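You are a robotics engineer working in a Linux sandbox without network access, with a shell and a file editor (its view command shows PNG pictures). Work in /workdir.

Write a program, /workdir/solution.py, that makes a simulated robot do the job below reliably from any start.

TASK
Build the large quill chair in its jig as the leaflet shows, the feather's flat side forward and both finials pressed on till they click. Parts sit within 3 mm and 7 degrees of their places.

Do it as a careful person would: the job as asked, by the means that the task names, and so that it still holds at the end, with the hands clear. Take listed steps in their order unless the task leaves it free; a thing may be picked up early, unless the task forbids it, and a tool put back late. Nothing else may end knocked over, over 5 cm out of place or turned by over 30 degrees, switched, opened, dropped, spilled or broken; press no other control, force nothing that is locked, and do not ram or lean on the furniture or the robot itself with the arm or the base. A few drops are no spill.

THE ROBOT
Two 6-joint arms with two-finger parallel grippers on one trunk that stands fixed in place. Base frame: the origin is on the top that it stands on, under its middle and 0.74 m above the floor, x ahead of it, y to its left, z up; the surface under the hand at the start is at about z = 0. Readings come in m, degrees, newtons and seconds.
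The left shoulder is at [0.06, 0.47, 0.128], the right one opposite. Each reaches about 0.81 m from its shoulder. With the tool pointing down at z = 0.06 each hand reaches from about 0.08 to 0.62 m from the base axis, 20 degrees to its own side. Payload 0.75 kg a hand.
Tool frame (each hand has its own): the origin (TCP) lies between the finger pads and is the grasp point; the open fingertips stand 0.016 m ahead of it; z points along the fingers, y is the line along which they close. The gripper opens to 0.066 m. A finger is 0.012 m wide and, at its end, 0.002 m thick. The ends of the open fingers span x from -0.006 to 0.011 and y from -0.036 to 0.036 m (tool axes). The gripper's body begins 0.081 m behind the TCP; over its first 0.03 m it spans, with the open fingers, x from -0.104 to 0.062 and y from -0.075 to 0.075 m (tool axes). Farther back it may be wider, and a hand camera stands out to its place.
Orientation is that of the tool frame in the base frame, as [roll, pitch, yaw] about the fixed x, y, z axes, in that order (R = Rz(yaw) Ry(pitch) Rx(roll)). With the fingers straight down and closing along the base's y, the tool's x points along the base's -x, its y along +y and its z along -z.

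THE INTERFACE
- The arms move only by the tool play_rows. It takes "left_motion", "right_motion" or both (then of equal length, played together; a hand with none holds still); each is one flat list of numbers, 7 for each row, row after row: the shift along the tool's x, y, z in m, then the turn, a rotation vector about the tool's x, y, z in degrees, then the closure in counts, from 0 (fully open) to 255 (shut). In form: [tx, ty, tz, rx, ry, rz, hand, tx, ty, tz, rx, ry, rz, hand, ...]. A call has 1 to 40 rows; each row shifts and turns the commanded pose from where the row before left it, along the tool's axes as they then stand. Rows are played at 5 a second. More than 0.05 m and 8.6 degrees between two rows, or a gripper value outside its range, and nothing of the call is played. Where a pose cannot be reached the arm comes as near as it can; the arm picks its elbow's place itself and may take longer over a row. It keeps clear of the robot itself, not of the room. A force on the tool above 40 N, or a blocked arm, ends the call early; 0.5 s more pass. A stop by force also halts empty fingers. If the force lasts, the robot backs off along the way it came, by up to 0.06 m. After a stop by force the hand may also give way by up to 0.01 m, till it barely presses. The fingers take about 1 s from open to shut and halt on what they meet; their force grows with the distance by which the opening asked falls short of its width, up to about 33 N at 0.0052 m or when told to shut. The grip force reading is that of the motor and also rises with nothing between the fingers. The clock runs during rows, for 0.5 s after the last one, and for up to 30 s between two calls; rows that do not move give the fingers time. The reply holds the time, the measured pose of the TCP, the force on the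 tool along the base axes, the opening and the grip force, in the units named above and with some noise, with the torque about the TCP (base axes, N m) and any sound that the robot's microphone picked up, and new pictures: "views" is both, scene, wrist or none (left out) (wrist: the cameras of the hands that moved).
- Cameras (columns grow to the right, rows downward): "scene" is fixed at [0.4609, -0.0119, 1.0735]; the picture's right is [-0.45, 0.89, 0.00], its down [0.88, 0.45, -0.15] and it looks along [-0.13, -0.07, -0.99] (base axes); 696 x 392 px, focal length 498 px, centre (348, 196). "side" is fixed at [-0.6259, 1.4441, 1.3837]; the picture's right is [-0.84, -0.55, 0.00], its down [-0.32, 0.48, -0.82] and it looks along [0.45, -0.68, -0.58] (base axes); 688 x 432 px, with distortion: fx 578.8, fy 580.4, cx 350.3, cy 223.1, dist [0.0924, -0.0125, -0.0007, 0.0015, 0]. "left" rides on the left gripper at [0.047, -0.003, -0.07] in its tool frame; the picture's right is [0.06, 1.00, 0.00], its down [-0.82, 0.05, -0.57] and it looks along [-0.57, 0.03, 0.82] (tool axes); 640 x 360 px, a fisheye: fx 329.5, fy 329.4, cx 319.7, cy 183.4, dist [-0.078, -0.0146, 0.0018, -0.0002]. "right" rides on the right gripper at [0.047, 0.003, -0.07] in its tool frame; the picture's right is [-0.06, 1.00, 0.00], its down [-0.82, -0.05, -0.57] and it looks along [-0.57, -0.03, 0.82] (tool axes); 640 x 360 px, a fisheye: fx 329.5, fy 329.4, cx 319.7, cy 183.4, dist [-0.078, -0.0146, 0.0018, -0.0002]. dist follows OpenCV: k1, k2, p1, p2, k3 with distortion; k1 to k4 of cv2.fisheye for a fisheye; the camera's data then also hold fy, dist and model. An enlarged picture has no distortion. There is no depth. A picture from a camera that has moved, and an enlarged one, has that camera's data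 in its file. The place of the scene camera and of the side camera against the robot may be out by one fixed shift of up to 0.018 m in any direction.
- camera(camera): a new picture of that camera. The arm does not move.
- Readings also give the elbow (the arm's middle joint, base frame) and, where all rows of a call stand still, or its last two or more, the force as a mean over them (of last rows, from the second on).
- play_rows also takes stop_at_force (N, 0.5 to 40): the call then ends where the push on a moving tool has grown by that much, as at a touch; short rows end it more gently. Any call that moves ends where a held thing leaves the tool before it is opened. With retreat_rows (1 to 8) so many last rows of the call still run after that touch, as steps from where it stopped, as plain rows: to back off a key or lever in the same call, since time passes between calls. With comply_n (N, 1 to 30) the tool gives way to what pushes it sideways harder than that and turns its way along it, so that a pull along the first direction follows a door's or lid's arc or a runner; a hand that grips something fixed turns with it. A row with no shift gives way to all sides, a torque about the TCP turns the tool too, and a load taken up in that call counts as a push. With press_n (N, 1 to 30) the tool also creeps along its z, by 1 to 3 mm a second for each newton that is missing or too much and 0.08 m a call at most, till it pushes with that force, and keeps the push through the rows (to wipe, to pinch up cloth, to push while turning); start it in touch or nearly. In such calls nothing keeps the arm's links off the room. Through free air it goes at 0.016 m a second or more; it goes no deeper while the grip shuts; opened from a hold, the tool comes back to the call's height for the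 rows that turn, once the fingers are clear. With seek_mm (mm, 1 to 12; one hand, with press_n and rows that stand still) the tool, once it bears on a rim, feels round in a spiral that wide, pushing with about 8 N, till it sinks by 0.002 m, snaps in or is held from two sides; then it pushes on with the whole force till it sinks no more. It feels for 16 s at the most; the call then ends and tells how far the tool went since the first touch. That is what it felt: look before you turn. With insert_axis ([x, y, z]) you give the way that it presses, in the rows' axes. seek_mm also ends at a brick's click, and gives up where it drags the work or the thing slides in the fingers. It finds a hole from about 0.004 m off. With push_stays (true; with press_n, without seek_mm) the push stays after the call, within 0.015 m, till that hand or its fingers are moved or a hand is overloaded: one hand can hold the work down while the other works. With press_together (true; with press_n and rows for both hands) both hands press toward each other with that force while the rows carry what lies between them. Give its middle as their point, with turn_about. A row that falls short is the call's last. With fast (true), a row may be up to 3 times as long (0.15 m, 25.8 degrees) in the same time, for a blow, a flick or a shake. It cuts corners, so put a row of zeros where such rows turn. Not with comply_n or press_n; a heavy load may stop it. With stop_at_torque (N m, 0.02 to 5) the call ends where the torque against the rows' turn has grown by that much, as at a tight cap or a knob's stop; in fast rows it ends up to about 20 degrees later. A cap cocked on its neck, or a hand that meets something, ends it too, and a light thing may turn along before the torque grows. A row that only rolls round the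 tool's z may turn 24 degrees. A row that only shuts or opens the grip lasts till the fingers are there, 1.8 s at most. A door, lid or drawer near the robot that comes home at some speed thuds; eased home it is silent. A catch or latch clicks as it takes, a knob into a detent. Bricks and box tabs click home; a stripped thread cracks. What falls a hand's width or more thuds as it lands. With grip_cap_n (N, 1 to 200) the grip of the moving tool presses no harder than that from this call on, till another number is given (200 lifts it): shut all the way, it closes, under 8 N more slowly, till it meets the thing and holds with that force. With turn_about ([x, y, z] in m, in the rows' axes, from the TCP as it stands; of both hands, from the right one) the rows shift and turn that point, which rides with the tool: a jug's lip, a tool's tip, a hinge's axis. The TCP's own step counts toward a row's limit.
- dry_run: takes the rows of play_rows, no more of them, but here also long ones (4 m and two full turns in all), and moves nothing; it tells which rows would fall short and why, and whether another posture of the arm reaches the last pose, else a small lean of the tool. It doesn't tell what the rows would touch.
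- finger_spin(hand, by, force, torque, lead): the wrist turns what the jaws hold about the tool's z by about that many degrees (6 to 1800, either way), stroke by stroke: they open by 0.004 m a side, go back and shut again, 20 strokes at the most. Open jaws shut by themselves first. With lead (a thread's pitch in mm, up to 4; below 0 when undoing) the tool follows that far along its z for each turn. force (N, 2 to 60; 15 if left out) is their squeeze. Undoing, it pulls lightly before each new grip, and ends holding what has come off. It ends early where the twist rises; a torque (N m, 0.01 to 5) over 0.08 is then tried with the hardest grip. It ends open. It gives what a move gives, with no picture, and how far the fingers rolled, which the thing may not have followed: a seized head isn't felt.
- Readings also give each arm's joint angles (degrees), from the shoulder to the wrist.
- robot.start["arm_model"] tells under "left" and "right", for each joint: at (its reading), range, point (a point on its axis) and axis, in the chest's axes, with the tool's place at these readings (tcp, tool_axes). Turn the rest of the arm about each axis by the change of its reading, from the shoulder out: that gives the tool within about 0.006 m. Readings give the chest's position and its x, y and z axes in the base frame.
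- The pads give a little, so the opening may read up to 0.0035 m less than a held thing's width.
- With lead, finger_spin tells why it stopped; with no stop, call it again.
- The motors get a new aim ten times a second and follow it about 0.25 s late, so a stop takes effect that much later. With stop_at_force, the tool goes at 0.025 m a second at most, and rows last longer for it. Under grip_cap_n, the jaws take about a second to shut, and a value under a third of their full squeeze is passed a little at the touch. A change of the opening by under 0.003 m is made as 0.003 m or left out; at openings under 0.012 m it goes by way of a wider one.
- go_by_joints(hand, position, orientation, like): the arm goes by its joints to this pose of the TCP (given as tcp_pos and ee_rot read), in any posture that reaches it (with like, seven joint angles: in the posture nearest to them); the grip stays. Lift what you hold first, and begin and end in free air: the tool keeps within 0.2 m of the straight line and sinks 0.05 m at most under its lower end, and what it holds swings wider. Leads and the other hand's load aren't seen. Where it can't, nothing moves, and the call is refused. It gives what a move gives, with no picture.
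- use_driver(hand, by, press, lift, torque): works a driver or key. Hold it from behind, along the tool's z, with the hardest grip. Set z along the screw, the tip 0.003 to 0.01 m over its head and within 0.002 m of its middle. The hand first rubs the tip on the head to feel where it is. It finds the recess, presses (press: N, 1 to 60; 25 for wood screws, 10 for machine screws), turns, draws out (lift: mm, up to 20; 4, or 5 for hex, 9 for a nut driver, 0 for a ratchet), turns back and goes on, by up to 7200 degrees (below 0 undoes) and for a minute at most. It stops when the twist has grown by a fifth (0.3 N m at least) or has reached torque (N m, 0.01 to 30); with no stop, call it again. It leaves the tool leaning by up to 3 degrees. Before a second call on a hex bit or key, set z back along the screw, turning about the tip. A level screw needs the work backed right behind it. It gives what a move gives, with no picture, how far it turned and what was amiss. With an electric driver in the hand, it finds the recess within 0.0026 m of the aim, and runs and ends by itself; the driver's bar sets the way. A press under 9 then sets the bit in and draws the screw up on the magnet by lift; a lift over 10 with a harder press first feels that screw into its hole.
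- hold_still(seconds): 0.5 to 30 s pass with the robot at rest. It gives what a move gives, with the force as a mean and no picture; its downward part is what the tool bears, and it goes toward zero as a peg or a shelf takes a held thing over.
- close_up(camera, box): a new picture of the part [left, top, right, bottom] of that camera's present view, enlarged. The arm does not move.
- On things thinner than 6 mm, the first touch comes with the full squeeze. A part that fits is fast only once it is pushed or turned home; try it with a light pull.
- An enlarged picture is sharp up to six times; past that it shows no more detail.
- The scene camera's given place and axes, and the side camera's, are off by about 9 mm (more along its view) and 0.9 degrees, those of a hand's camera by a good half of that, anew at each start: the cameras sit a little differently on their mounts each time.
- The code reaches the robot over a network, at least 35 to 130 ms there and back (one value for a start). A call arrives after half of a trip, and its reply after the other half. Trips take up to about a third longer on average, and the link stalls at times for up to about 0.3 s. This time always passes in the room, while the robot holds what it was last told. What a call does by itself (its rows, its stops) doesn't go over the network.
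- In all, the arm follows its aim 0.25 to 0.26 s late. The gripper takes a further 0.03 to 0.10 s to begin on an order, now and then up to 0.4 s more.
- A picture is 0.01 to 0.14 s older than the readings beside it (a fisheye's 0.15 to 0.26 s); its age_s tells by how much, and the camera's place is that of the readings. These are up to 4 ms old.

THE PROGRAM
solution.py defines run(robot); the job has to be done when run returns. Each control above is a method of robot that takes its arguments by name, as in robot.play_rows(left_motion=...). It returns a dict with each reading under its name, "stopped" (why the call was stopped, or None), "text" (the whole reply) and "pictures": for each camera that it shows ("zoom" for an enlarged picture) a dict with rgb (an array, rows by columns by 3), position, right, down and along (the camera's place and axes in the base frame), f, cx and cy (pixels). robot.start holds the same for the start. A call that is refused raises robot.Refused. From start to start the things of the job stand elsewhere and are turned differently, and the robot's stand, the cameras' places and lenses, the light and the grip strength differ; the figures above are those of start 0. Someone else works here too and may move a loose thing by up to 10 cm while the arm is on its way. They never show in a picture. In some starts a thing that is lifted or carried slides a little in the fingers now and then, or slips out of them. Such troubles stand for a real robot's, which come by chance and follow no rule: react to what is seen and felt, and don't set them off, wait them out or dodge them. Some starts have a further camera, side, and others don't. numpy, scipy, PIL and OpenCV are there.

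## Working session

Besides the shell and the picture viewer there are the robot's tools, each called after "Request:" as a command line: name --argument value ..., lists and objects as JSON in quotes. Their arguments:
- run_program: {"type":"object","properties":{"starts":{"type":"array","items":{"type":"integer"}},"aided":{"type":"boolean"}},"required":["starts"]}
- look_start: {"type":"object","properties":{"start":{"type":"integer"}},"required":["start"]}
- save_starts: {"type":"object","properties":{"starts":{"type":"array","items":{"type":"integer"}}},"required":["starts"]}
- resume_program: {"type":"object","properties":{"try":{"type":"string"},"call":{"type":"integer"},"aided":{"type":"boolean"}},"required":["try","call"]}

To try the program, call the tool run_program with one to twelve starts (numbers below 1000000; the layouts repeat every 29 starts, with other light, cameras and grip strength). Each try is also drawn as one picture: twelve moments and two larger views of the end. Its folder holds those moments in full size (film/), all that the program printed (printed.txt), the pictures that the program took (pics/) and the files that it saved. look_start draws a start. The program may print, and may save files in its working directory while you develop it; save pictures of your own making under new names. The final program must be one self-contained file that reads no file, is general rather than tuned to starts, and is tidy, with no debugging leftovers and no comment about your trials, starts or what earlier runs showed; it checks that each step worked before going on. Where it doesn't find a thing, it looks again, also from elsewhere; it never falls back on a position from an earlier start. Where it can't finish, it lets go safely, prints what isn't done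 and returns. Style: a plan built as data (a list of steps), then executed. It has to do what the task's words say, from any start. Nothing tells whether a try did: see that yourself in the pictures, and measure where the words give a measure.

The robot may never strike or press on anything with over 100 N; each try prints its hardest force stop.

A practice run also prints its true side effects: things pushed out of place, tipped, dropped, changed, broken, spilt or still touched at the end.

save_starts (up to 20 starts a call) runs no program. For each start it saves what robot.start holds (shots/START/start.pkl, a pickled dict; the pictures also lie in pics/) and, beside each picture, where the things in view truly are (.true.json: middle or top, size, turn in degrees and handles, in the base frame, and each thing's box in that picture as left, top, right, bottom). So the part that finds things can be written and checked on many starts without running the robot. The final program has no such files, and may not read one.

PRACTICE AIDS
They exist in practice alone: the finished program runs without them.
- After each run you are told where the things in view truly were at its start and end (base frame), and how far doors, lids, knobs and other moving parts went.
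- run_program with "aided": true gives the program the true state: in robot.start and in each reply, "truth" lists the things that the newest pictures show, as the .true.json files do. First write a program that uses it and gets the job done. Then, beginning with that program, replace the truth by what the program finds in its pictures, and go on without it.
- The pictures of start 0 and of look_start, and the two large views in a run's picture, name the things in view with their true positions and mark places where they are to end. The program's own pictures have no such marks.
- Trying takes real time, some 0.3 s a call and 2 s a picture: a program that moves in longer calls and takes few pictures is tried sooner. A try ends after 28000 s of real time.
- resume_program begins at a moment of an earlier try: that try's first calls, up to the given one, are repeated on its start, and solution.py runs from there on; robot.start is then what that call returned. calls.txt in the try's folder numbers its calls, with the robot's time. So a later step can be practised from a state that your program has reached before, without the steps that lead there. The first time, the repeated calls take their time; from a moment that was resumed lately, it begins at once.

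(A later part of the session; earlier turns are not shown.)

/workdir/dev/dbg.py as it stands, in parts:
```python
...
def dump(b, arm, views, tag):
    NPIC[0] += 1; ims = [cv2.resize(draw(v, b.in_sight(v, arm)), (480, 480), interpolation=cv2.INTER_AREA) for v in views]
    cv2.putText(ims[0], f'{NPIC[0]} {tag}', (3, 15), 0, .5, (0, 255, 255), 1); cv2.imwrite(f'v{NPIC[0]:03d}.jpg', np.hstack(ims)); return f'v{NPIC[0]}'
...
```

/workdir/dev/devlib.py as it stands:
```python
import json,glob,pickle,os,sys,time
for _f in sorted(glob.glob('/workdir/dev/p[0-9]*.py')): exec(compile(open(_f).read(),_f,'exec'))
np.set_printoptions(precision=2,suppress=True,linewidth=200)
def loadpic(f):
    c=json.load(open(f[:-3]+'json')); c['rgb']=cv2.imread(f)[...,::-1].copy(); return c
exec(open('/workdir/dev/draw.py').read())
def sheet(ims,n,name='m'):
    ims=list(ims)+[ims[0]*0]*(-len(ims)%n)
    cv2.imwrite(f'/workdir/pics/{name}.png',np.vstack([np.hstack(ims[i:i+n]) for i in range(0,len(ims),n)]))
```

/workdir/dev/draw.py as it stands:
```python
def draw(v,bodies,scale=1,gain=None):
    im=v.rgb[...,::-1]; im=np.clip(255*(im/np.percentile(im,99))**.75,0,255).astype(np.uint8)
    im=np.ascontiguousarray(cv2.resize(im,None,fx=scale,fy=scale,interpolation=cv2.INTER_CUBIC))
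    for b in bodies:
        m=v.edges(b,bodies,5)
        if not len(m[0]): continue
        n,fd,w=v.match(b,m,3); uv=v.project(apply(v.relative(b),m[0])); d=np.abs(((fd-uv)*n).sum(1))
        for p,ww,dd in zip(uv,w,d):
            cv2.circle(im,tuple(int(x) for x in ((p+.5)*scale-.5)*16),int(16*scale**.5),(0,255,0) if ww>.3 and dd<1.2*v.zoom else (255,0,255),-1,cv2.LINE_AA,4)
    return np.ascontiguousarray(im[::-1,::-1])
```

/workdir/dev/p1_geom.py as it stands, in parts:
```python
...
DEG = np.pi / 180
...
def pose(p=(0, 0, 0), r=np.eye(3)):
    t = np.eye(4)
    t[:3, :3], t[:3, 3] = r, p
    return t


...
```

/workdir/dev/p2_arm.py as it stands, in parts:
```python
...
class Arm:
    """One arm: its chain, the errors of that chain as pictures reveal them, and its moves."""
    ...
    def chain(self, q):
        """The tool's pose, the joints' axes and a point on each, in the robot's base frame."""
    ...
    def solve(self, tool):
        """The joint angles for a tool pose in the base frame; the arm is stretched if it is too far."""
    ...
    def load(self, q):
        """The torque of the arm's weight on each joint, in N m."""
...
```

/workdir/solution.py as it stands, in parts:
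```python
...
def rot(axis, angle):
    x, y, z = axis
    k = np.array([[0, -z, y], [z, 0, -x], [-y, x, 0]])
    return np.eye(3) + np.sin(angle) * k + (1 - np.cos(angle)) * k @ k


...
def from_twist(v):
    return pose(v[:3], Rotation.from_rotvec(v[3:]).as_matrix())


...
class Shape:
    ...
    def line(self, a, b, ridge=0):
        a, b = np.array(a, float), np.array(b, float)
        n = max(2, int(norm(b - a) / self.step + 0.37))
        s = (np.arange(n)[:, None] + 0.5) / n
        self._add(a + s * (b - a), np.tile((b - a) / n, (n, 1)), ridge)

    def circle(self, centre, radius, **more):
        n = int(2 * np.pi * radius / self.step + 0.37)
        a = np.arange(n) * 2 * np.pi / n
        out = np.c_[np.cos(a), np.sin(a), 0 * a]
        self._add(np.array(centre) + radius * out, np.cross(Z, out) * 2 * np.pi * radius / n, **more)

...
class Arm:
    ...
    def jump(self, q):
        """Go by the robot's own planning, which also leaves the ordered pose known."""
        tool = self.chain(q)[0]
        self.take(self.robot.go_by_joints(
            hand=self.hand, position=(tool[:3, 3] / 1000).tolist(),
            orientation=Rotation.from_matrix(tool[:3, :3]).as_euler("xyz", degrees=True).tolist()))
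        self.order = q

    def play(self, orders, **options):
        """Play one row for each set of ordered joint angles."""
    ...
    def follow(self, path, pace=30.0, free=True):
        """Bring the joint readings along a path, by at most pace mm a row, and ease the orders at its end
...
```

```bash
cd /workdir/dev; cat > an7.py <<'E'
from devlib import *
from scipy.optimize import least_squares
D=pickle.load(open('../runs/018_start0/steps.pkl','rb')); O=np.array([d[1] for d in D])/DEG; Q=np.array([d[2] for d in D])/DEG; J=np.array([d[3] for d in D])[:,[0,1,3,4,5,6]]*[-1,1,1,-1,1,-1]; n=len(D)//2
Q=(Q+J)/2
class R: start=pickle.load(open('../shots/0/start.pkl','rb'))
a=Arm(R,'left')
def jac(q):
    T,ax,pv=a.chain(q*DEG); return np.vstack([np.cross(ax,T[:3,3]-pv).T/1000,ax.T])
def sim(o,q,M,g,f,c,tau):
    # one-step-ahead over each order (3 calls), vectorised
    x=q[2:-1:3].copy(); oo=o[3::3]; op=o[2:-1:3]; out=[]
    for k in range(24):
        w=np.clip((k-1.0)/2,0,1); od=op+(oo-op)*w
        u=od+(x-od)@M.T+g-x
        x=x+np.sign(u)*np.maximum(np.abs(u)-f,0)*tau+c*.1*np.clip(u/f,-1,1)
        if k%8==7: out.append(x)
    return np.stack(out,1).reshape(-1,6)-q[3:]
for h in (0,1):
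    o,q=O[h*n:(h+1)*n],Q[h*n:(h+1)*n]; Jm=jac(q.mean(0)); p0=np.r_[0,1.3,.7,0,.1,0,.15,1,.4,.1,.1,.1,[.02]*6,.5]
    def run(Mf,x0):
        r=least_squares(lambda p:sim(o,q,Mf(p[19:]),p[:6],np.abs(p[6:12]),p[12:18],p[18]).ravel(),np.r_[p0,x0],loss='soft_l1',f_scale=.1); return r.x,r.fun.reshape(-1,6).std(0)
    p,s=run(lambda x:np.zeros((6,6)),[]); print('none',s,p[:6],p[6:12],p[12:19])
    p,s=run(lambda x:x.reshape(6,6),np.zeros(36)); print('free',s,p[:6],p[6:12],p[12:19]); print(p[19:].reshape(6,6))
    def dls(x):
        W=np.diag([1,1,1,x[1],x[1],x[1]])@Jm; v,U=np.linalg.eigh(W.T@W); return U@np.diag((x[0]**2/(v+x[0]**2))**x[2])@U.T
    p,s=run(dls,[.1,.3,1]); print('dls',s,p[:6],p[6:12],p[12:]); print(dls(p[19:]))
E
time python an7.py
```

```text
none [0.08 0.12 0.32 0.13 0.23 0.12] [ 0.02  1.08  0.72 -0.07  0.12  0.06] [0.13 1.22 0.49 0.18 0.09 0.23] [ 0.    0.05  0.05 -0.   -0.2   0.13  0.4 ]
free [0.07 0.08 0.24 0.11 0.2  0.11] [ 0.07  1.18  0.81 -0.07  0.03  0.01] [0.15 1.   0.38 0.21 0.11 0.27] [ 0.02  0.03  0.05 -0.   -0.01  0.04  0.47]
[[-0.   -0.02 -0.02 -0.05 -0.13 -0.02]
 [-0.14  0.05 -0.17  0.13  0.42  0.37]
 [-0.08 -0.19  0.08 -0.1  -0.19 -0.8 ]
 [ 0.41 -0.07  0.04 -0.01  0.32  0.16]
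 [-0.1   0.09 -0.07 -0.04  0.2   0.13]
 [-0.32  0.05  0.03 -0.26 -0.15 -0.41]]
dls [0.08 0.1  0.26 0.13 0.19 0.12] [ 0.02  1.12  0.63 -0.07  0.12  0.06] [0.13 0.94 0.12 0.18 0.07 0.23] [ 0.    0.04 -0.08 -0.   -0.21  0.13  0.43 -0.25  3.82  5.02]
[[ 0.    0.   -0.   -0.   -0.    0.  ]
 [ 0.    0.1  -0.19 -0.    0.1   0.01]
 [-0.   -0.19  0.39  0.   -0.2  -0.01]
 [-0.   -0.    0.    0.   -0.   -0.  ]
 [-0.    0.1  -0.2  -0.    0.1   0.01]
 [ 0.    0.01 -0.01 -0.    0.01  0.  ]]
none [0.08 0.12 0.16 0.24 0.13 0.28] [ 0.03  0.9   0.52 -0.16 -0.01  0.12] [0.21 0.74 0.42 0.13 0.2  0.12] [ 0.01  0.04  0.06  0.07  0.01 -0.08  0.45]
free [0.07 0.09 0.15 0.23 0.12 0.26] [ 0.    0.95  0.78 -0.02 -0.14  0.03] [0.2  0.93 0.64 0.04 0.42 0.05] [-0.02  0.05  0.05  0.08  0.01 -0.43  0.77]
[[ 0.2   0.03 -0.09  0.27 -0.23  0.28]
 [-0.53 -0.11  0.06  0.27 -0.4   0.39]
 [ 0.15  0.01 -0.48  0.14 -0.48  0.19]
 [-0.18 -0.03  0.01  0.5  -0.04 -0.24]
 [-0.1  -0.03  0.21 -0.36 -0.37 -0.19]
 [ 0.27  0.03  0.07 -0.1   0.2   0.17]]
dls [0.08 0.12 0.16 0.24 0.13 0.28] [ 0.03  0.9   0.52 -0.16 -0.01  0.13] [0.21 0.74 0.42 0.13 0.2  0.14] [ 0.01  0.04  0.06  0.07  0.01 -0.07  0.45  0.   -0.87  1.27]
[[ 0. -0. -0. -0. -0.  0.]
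 [-0.  0. -0. -0.  0.  0.]
 [-0. -0.  0.  0. -0. -0.]
 [-0. -0.  0.  0. -0. -0.]
 [-0.  0. -0. -0.  0.  0.]
 [ 0.  0. -0. -0.  0.  0.]]
real	0m4.188s
user	0m7.789s
sys	0m0.094s
```

```bash
cd /workdir/dev; cat > an6.py <<'E'
from devlib import *
np.set_printoptions(precision=3)
D=pickle.load(open('../runs/018_start0/steps.pkl','rb')); O=np.array([d[1] for d in D])/DEG; Q=np.array([d[2] for d in D])/DEG; J=np.array([d[3] for d in D])[:,[0,1,3,4,5,6]]*[-1,1,1,-1,1,-1]; n=len(D)//2
for h in (0,1):
    q,j=Q[h*n:(h+1)*n],J[h*n:(h+1)*n]; dq,dj=q[2::3]-q[1::3],j[2::3]-j[1::3]; print('true within',np.sqrt(np.maximum((dq*dj).mean(0),0)),'corr e2,e4',np.corrcoef(dj[:,2],dj[:,4])[0,1],np.corrcoef(dj[:,3],dj[:,5])[0,1])
    E=((q+j)/2-O[h*n:(h+1)*n])
    for name,x in (('roll-spin',(E[:,3]-E[:,5])/2),('wrist',E[:,4]),('pitch',E[:,2]-E[:,4])):
        print(name,[round(float(np.std(x[k:]-x[:-k])),2) for k in (1,2,3,6,12,24,48)])
print(J[105:114],J[129:135]-O[129:135])
E
python an6.py; ls ../runs/018_start0/; head -c 600 ../runs/018_start0/calls.txt
```

```text
true within [0.    0.002 0.033 0.01  0.015 0.   ] corr e2,e4 -0.1962839709713323 0.022727272727272756
roll-spin [0.13, 0.18, 0.22, 0.24, 0.22, 0.22, 0.22]
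wrist [0.18, 0.25, 0.3, 0.34, 0.36, 0.34, 0.32]
pitch [0.39, 0.53, 0.65, 0.74, 0.75, 0.87, 0.75]
true within [0.003 0.013 0.004 0.    0.014 0.004] corr e2,e4 -0.005771963706745681 -0.7150969419341944
roll-spin [0.15, 0.22, 0.27, 0.36, 0.38, 0.33, 0.36]
wrist [0.16, 0.22, 0.27, 0.33, 0.32, 0.33, 0.35]
pitch [0.34, 0.46, 0.56, 0.66, 0.67, 0.74, 0.8]
[[-64.2  38.2  51.8   2.6  65.2  -7.5]
 [-64.2  38.2  51.8   2.6  65.2  -7.5]
 [-64.2  38.2  51.7   2.6  65.2  -7.5]
 [-64.2  38.7  51.9   2.8  64.9  -7.5]
 [-64.2  38.8  51.9   2.8  64.8  -7.4]
 [-64.2  38.8  52.    2.8  64.7  -7.4]
 [-63.8  38.8  51.1   3.1  65.3  -7.3]
 [-63.7  38.8  51.    3.1  65.4  -7.3]
 [-63.7  38.8  51.    3.1  65.4  -7.3]] [[ 0.035  0.06   1.639 -0.082 -0.666 -0.046]
 [ 0.035  0.06   1.639 -0.082 -0.666 -0.046]
 [ 0.035  0.06   1.639 -0.082 -0.666 -0.046]
 [ 0.139 -0.207  1.36  -0.277 -0.591  0.058]
 [ 0.139 -0.207  1.46  -0.277 -0.591  0.058]
 [ 0.139 -0.207  1.46  -0.277 -0.591  0.058]]
calls.txt
film
film.png
pics
printed.txt
solution.py
steps.pkl
1 1.6 s go_by_joints
2 3.0 s play_rows
3 3.9 s play_rows
4 4.7 s play_rows
5 5.5 s play_rows
6 6.3 s play_rows
7 7.1 s play_rows
8 8.0 s play_rows
9 8.8 s play_rows
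10 9.6 s play_rows
11 10.4 s play_rows
12 11.2 s play_rows
13 12.0 s play_rows
14 12.9 s play_rows
15 13.7 s play_rows
16 14.5 s play_rows
17 15.3 s play_rows
18 16.1 s play_rows
19 17.0 s play_rows
20 17.8 s play_rows
21 18.7 s play_rows
22 19.5 s play_rows
23 20.4 s play_rows
24 21.2 s play_rows
25 22.0 s play_rows
26 22.8 s play_rows
27 23.6 s play_rows
28 24.5 s play_rows
29 25.3 s play_rows
30 26.3 s play_rows
31 27.1 s play_r
```

```bash
cd /workdir/dev; cat > an6.py <<'E'
from devlib import *
np.set_printoptions(precision=2)
D=pickle.load(open('../runs/018_start0/steps.pkl','rb')); O=np.array([d[1] for d in D])/DEG; Q=np.array([d[2] for d in D])/DEG; J=np.array([d[3] for d in D])[:,[0,1,3,4,5,6]]*[-1,1,1,-1,1,-1]; n=len(D)//2
class R: start=pickle.load(open('../shots/0/start.pkl','rb'))
a=Arm(R,'left'); Q=(Q+J)/2
im=np.full((600,1500,3),255,'u1')
for h in (0,1):
    i=np.arange(h*n+5,(h+1)*n,3); E=(Q-O)[i]; dO=O[i]-O[i-3]
    for name,y in (('r-s',(E[:,3]-E[:,5])/2),('w',E[:,4])):
        A=np.c_[dO,np.ones(len(i))]; c=np.linalg.lstsq(A,y,rcond=None)[0]; print(h,name,c,'res %.2f of %.2f'%(np.std(y-A@c),np.std(y)))
        res=[]
        for sp in (0,.5,1,2):
          for sr in (0,.1,.2,.25,.3,.4,.5,1):
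            if sp==sr==0: continue
            P=[]
            for k in i:
                T=a.chain(O[k]*DEG)[0]; e=Rotation.from_matrix(T[:3,:3]).as_euler('xyz',degrees=True)
                T2=pose(np.round(T[:3,3]/sp)*sp if sp else T[:3,3],Rotation.from_euler('xyz',np.round(e/sr)*sr if sr else e,degrees=True).as_matrix()); d=a.solve(T2)/DEG-O[k]
                P.append((d[3]-d[5])/2 if name=='r-s' else d[4])
            res.append((round(np.corrcoef(P,y)[0,1],2),sp,sr))
        print(sorted(res)[-2:])
    print(np.c_[dO[:,[0,3,5]],E[:,[0,3,5]]][:18] if h else '')
E
python an6.py
```

```text
0 r-s [-0.08  0.02 -0.01 -0.14 -0.07  0.09 -0.07] res 0.11 of 0.15
[(np.float64(0.28), 0.5, 0.3), (np.float64(0.29), 1, 0.3)]
0 w [-0.02 -0.08 -0.07 -0.07 -0.14 -0.16  0.08] res 0.25 of 0.27
[(np.float64(0.18), 0.5, 0.5), (np.float64(0.2), 2, 0.5)]

1 r-s [-0.    0.    0.05  0.14 -0.04  0.03 -0.15] res 0.24 of 0.25
[(np.float64(0.11), 1, 0.25), (np.float64(0.12), 0, 0.25)]
1 w [ 0.02  0.03 -0.06 -0.04 -0.38 -0.03 -0.  ] res 0.17 of 0.22
[(np.float64(0.29), 0, 0.2), (np.float64(0.39), 2, 0.2)]
[[-0.91 -0.05 -0.43 -0.01  0.16 -0.36]
 [-0.04  0.   -0.16  0.03  0.17 -0.22]
 [ 0.7  -0.33  0.35 -0.29  0.49 -0.29]
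 [ 0.2   0.04 -0.23 -0.09 -0.03  0.11]
 [-0.09 -0.08  0.24  0.   -0.06 -0.08]
 [ 0.05  0.32 -0.41 -0.06 -0.3   0.35]
 [-0.12 -0.37  0.96  0.07 -0.55  0.46]
 [-0.01 -0.08  0.01  0.1  -0.48  0.48]
 [ 0.06  0.18 -0.89  0.02 -0.38  0.43]
 [-0.2  -0.25  0.8   0.23 -0.11 -0.03]
 [-0.04  0.26  0.14  0.16 -0.12 -0.24]
 [-0.2   0.68 -0.73  0.2   0.06 -0.04]
 [ 0.    0.06 -0.24  0.19 -0.41  0.38]
 [-0.12 -0.25  0.22  0.31 -0.16  0.17]
 [ 0.16 -0.47  0.58  0.14  0.12 -0.2 ]
 [ 0.41 -0.34 -0.77  0.03 -0.18  0.26]
 [ 0.13  0.1  -0.27 -0.09 -0.13  0.22]
 [-0.1   0.54  0.62  0.08 -0.56  0.2 ]]
```

```bash
cd /workdir/dev; cat > exp4.py <<'E'
import pickle
def run(robot):
    arm=Arm(robot,'left'); out=[]
    q0=np.array([-40,-5,115,0,15,0.])*DEG; arm.jump(q0); arm.play([q0]*4); T=arm.chain(q0)[0]
    def go(tw,n=1):
        nonlocal T
        T=T@from_twist(np.array(tw,float)*[1,1,1,DEG,DEG,DEG]); o=arm.solve(T); arm.play([o]*n)
        out.append((arm.reply['t'],o,arm.q,arm.reply['left_joint angles'],arm.reply['left_wrist_force']))
    for k in range(8): go([0,0,0,1e-4,0,0])
    for k in range(30): go([0,0,0,.04,0,0])
    for k in range(30): go([0,0,0,-.04,0,0])
    for k in range(10): go([0,0,0,1.13*(-1)**k,0,0])
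    for k in range(25): go([0,.15,0,0,0,0])
    for k in range(10): go([0,0,0,0,1.13*(-1)**k,0])
    for k in range(12): go([0,0,0,0,0,.13])
    for k in range(10): go([0,0,5.3*(-1)**k,0,0,0])
    pickle.dump(out,open('steps.pkl','wb'))
E
cat p[1-2]*.py exp4.py > ../solution.py
cat > an5.py <<'E'
from devlib import *
D=pickle.load(open(sys.argv[1],'rb')); O=np.array([d[1] for d in D])/DEG; Q=np.array([d[3] for d in D])[:,[0,1,3,4,5,6]]*[-1,1,1,-1,1,-1]; n=len(D)
im=np.full((800,1500,3),255,'u1')
for j,y,s in ((0,100,60),(3,400,45),(4,550,60),(5,500,45),(2,730,30)):
    o,q=O[:,j],Q[:,j]; c=o[0]
    for v,col in((o,(255,0,0)),(q,(0,0,255))):
        P=lambda i:(int(10+i*11),int(y-(v[i]-c)*s*(1 if j!=3 else np.sign(o[30]-c))*(1 if j!=5 else -np.sign(o[30]-c))))
        for i in range(1,n): cv2.line(im,P(i-1),P(i),col,1); cv2.circle(im,P(i),2,col,-1)
cv2.imwrite('../pics/m.png',im)
E
```

```text
(no output)
```

Request:
run_program --starts '[0]'

```text
start 0: the program ran to its end; ended at 115 s after 137 calls; force stops 0; side effects: none; picture: runs/019_start0/film.png
truly, at the start (base frame, m): swan quill leg middle [0.455, 0.22, 0.054], turned -90.0 degrees; swan quill leg middle [0.455, 0.172, 0.054], turned -90.0 degrees; swan quill leg middle [0.455, 0.124, 0.054], turned -90.0 degrees; swan quill leg middle [0.455, 0.076, 0.054], turned -90.0 degrees; quill stretcher frame middle [0.35, 0.085, 0.023], turned -90.0 degrees; maple seat frame middle [0.339, 0.265, 0.022], turned -117.0 degrees; long quill post middle [0.465, -0.236, 0.08], turned -90.0 degrees; long quill post middle [0.465, -0.348, 0.08], turned -90.0 degrees; maple back rail middle [0.38, -0.25, 0.023], turned -90.0 degrees; feather splat middle [0.465, -0.289, 0.055],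 turned -90.0 degrees; arched crest rail middle [0.33, -0.25, 0.028], turned -90.0 degrees; drop-in seat pad middle [0.46, -0.448, 0.019], turned 165.0 degrees; brass finial middle [0.341, -0.378, 0.017], turned -106.0 degrees; brass finial middle [0.332, -0.466, 0.017], turned 129.0 degrees; weighted chair jig middle [0.325, -0.08, 0.023], turned -90.0 degrees; chair job board middle [0.36, -0.08, 0.014], turned -90.0 degrees
truly, at the end (base frame, m): swan quill leg middle [0.455, 0.22, 0.054], turned -90.0 degrees; swan quill leg middle [0.455, 0.172, 0.054], turned -90.0 degrees; swan quill leg middle [0.455, 0.124, 0.054], turned -90.0 degrees; swan quill leg middle [0.455, 0.076, 0.054], turned -90.0 degrees; quill stretcher frame middle [0.35, 0.085, 0.023], turned -90.0 degrees; maple seat frame middle [0.339, 0.265, 0.022], turned -117.0 degrees; long quill post middle [0.465, -0.236, 0.08], turned -90.0 degrees; long quill post middle [0.465, -0.348, 0.08], turned -90.0 degrees; maple back rail middle [0.38, -0.25, 0.023], turned -90.0 degrees; feather splat middle [0.465, -0.289, 0.055], turned -90.0 degrees; arched crest rail middle [0.33, -0.25, 0.028], turned -90.0 degrees; drop-in seat pad middle [0.46, -0.448, 0.019], turned 165.0 degrees; brass finial middle [0.341, -0.378, 0.017], turned -106.0 degrees; brass finial middle [0.332, -0.466, 0.017], turned 129.0 degrees; weighted chair jig middle [0.325, -0.08, 0.023], turned -90.0 degrees; chair job board middle [0.36, -0.08, 0.014], turned -90.0 degrees
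```

```bash
cd /workdir/dev; python an5.py ../runs/019_start0/steps.pkl
```

```text
(no output)
```

View /workdir/pics/m.png

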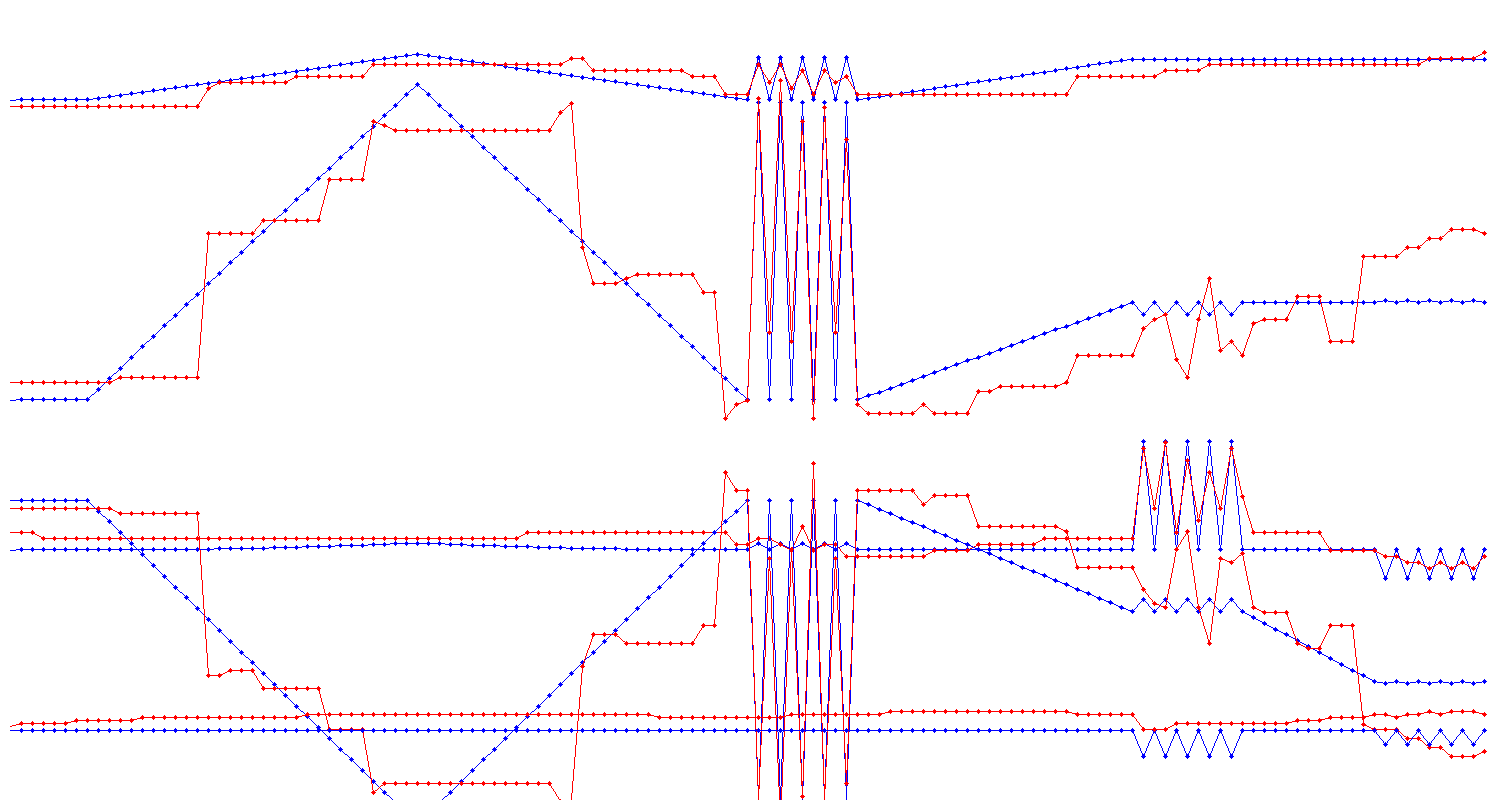

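```bash
cd /workdir/dev; cat > exp4.py <<'E'
import pickle
def run(robot):
    arm=Arm(robot,'left'); out=[]; rng=np.random.default_rng(1)
    for q0 in (np.array([-64,38,50,3,65,-7.])*DEG, np.array([-40,10,100,25,42,-10.])*DEG):
        arm.jump(q0) if arm.order is None else arm.follow([q0])
        arm.play([q0]*4); T=arm.chain(q0)[0]; p=np.zeros(3); r=rot(Z,q0[0])
        for k in range(45):
            p=p+r@rng.uniform(-1,1,3)*1.5 if k%3==2 else r@(rng.uniform(-1,1,3)*[4,5,14])
            o=arm.solve(pose(p)@T)
            for n in range(3):
                arm.play([o]); out.append((arm.reply['t'],o,arm.q,arm.reply['left_joint angles'],arm.reply['left_wrist_force']))
    pickle.dump(out,open('steps.pkl','wb'))
E
cat p[1-2]*.py exp4.py > ../solution.py
cat > an5.py <<'E'
from devlib import *
D=pickle.load(open(sys.argv[1],'rb')); O=np.array([d[1] for d in D])/DEG; Q=np.array([d[3] for d in D])[:,[0,1,3,4,5,6]]*[-1,1,1,-1,1,-1]; n=len(D)//2
im=np.full((1000,1500,3),255,'u1')
for r,(h,j) in enumerate([(0,0),(0,1),(0,2),(0,4),(1,3),(1,4)]):
    o,q=O[h*n:(h+1)*n,j],Q[h*n:(h+1)*n,j]; c=o.mean(); s=[100,30,35,50,50,40][r]
    for v,col in((o,(255,0,0)),(q,(0,0,255))):
        P=lambda i:(int(10+i*11),int(r*165+90-(v[i]-c)*s))
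        for i in range(1,n): cv2.line(im,P(i-1),P(i),col,1); cv2.circle(im,P(i),2,col,-1)
cv2.imwrite('../pics/m.png',im)
E
sed -i 's/018_start0/020_start0/; /free/d; /dls/d; /W=np.diag/d' an7.py
```

```text
(no output)
```

Request:
run_program --starts '[0]'

```text
start 0: the program ran to its end; ended at 231 s after 274 calls; force stops 0; side effects: none; picture: runs/020_start0/film.png
truly, at the start (base frame, m): swan quill leg middle [0.455, 0.22, 0.054], turned -90.0 degrees; swan quill leg middle [0.455, 0.172, 0.054], turned -90.0 degrees; swan quill leg middle [0.455, 0.124, 0.054], turned -90.0 degrees; swan quill leg middle [0.455, 0.076, 0.054], turned -90.0 degrees; quill stretcher frame middle [0.35, 0.085, 0.023], turned -90.0 degrees; maple seat frame middle [0.339, 0.265, 0.022], turned -117.0 degrees; long quill post middle [0.465, -0.236, 0.08], turned -90.0 degrees; long quill post middle [0.465, -0.348, 0.08], turned -90.0 degrees; maple back rail middle [0.38, -0.25, 0.023], turned -90.0 degrees; feather splat middle [0.465, -0.289, 0.055], turned -90.0 degrees; arched crest rail middle [0.33, -0.25, 0.028], turned -90.0 degrees; drop-in seat pad middle [0.46, -0.448, 0.019], turned 165.0 degrees; brass finial middle [0.341, -0.378, 0.017], turned -106.0 degrees; brass finial middle [0.332, -0.466, 0.017], turned 129.0 degrees; weighted chair jig middle [0.325, -0.08, 0.023], turned -90.0 degrees; chair job board middle [0.36, -0.08, 0.014], turned -90.0 degrees
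truly, at the end (base frame, m): swan quill leg middle [0.455, 0.22, 0.054], turned -90.0 degrees; swan quill leg middle [0.455, 0.172, 0.054], turned -90.0 degrees; swan quill leg middle [0.455, 0.124, 0.054], turned -90.0 degrees; swan quill leg middle [0.455, 0.076, 0.054], turned -90.0 degrees; quill stretcher frame middle [0.35, 0.085, 0.023], turned -90.0 degrees; maple seat frame middle [0.339, 0.265, 0.022], turned -117.0 degrees; long quill post middle [0.465, -0.236, 0.08], turned -90.0 degrees; long quill post middle [0.465, -0.348, 0.08], turned -90.0 degrees; maple back rail middle [0.38, -0.25, 0.023], turned -90.0 degrees; feather splat middle [0.465, -0.289, 0.055], turned -90.0 degrees; arched crest rail middle [0.33, -0.25, 0.028], turned -90.0 degrees; drop-in seat pad middle [0.46, -0.448, 0.019], turned 165.0 degrees; brass finial middle [0.341, -0.378, 0.017], turned -106.0 degrees; brass finial middle [0.332, -0.466, 0.017], turned 129.0 degrees; chair leaflet middle [0.638, -0.002, 0.133], turned -91.0 degrees; weighted chair jig middle [0.325, -0.08, 0.023], turned -90.0 degrees
```

```bash
cd /workdir/dev; python an5.py ../runs/020_start0/steps.pkl; python an7.py
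```

```text
none [0.04 0.08 0.27 0.03 0.14 0.04] [-0.04  1.09  0.85 -0.02 -0.1  -0.03] [0.17 0.94 0.42 0.12 0.2  0.17] [0.   0.02 0.1  0.   0.02 0.   0.41]
none [0.06 0.08 0.12 0.06 0.1  0.1 ] [-0.05  0.83  0.56 -0.19  0.19  0.07] [0.19 0.81 0.56 0.2  0.32 0.19] [0.01 0.03 0.08 0.04 0.08 0.02 0.95]
```

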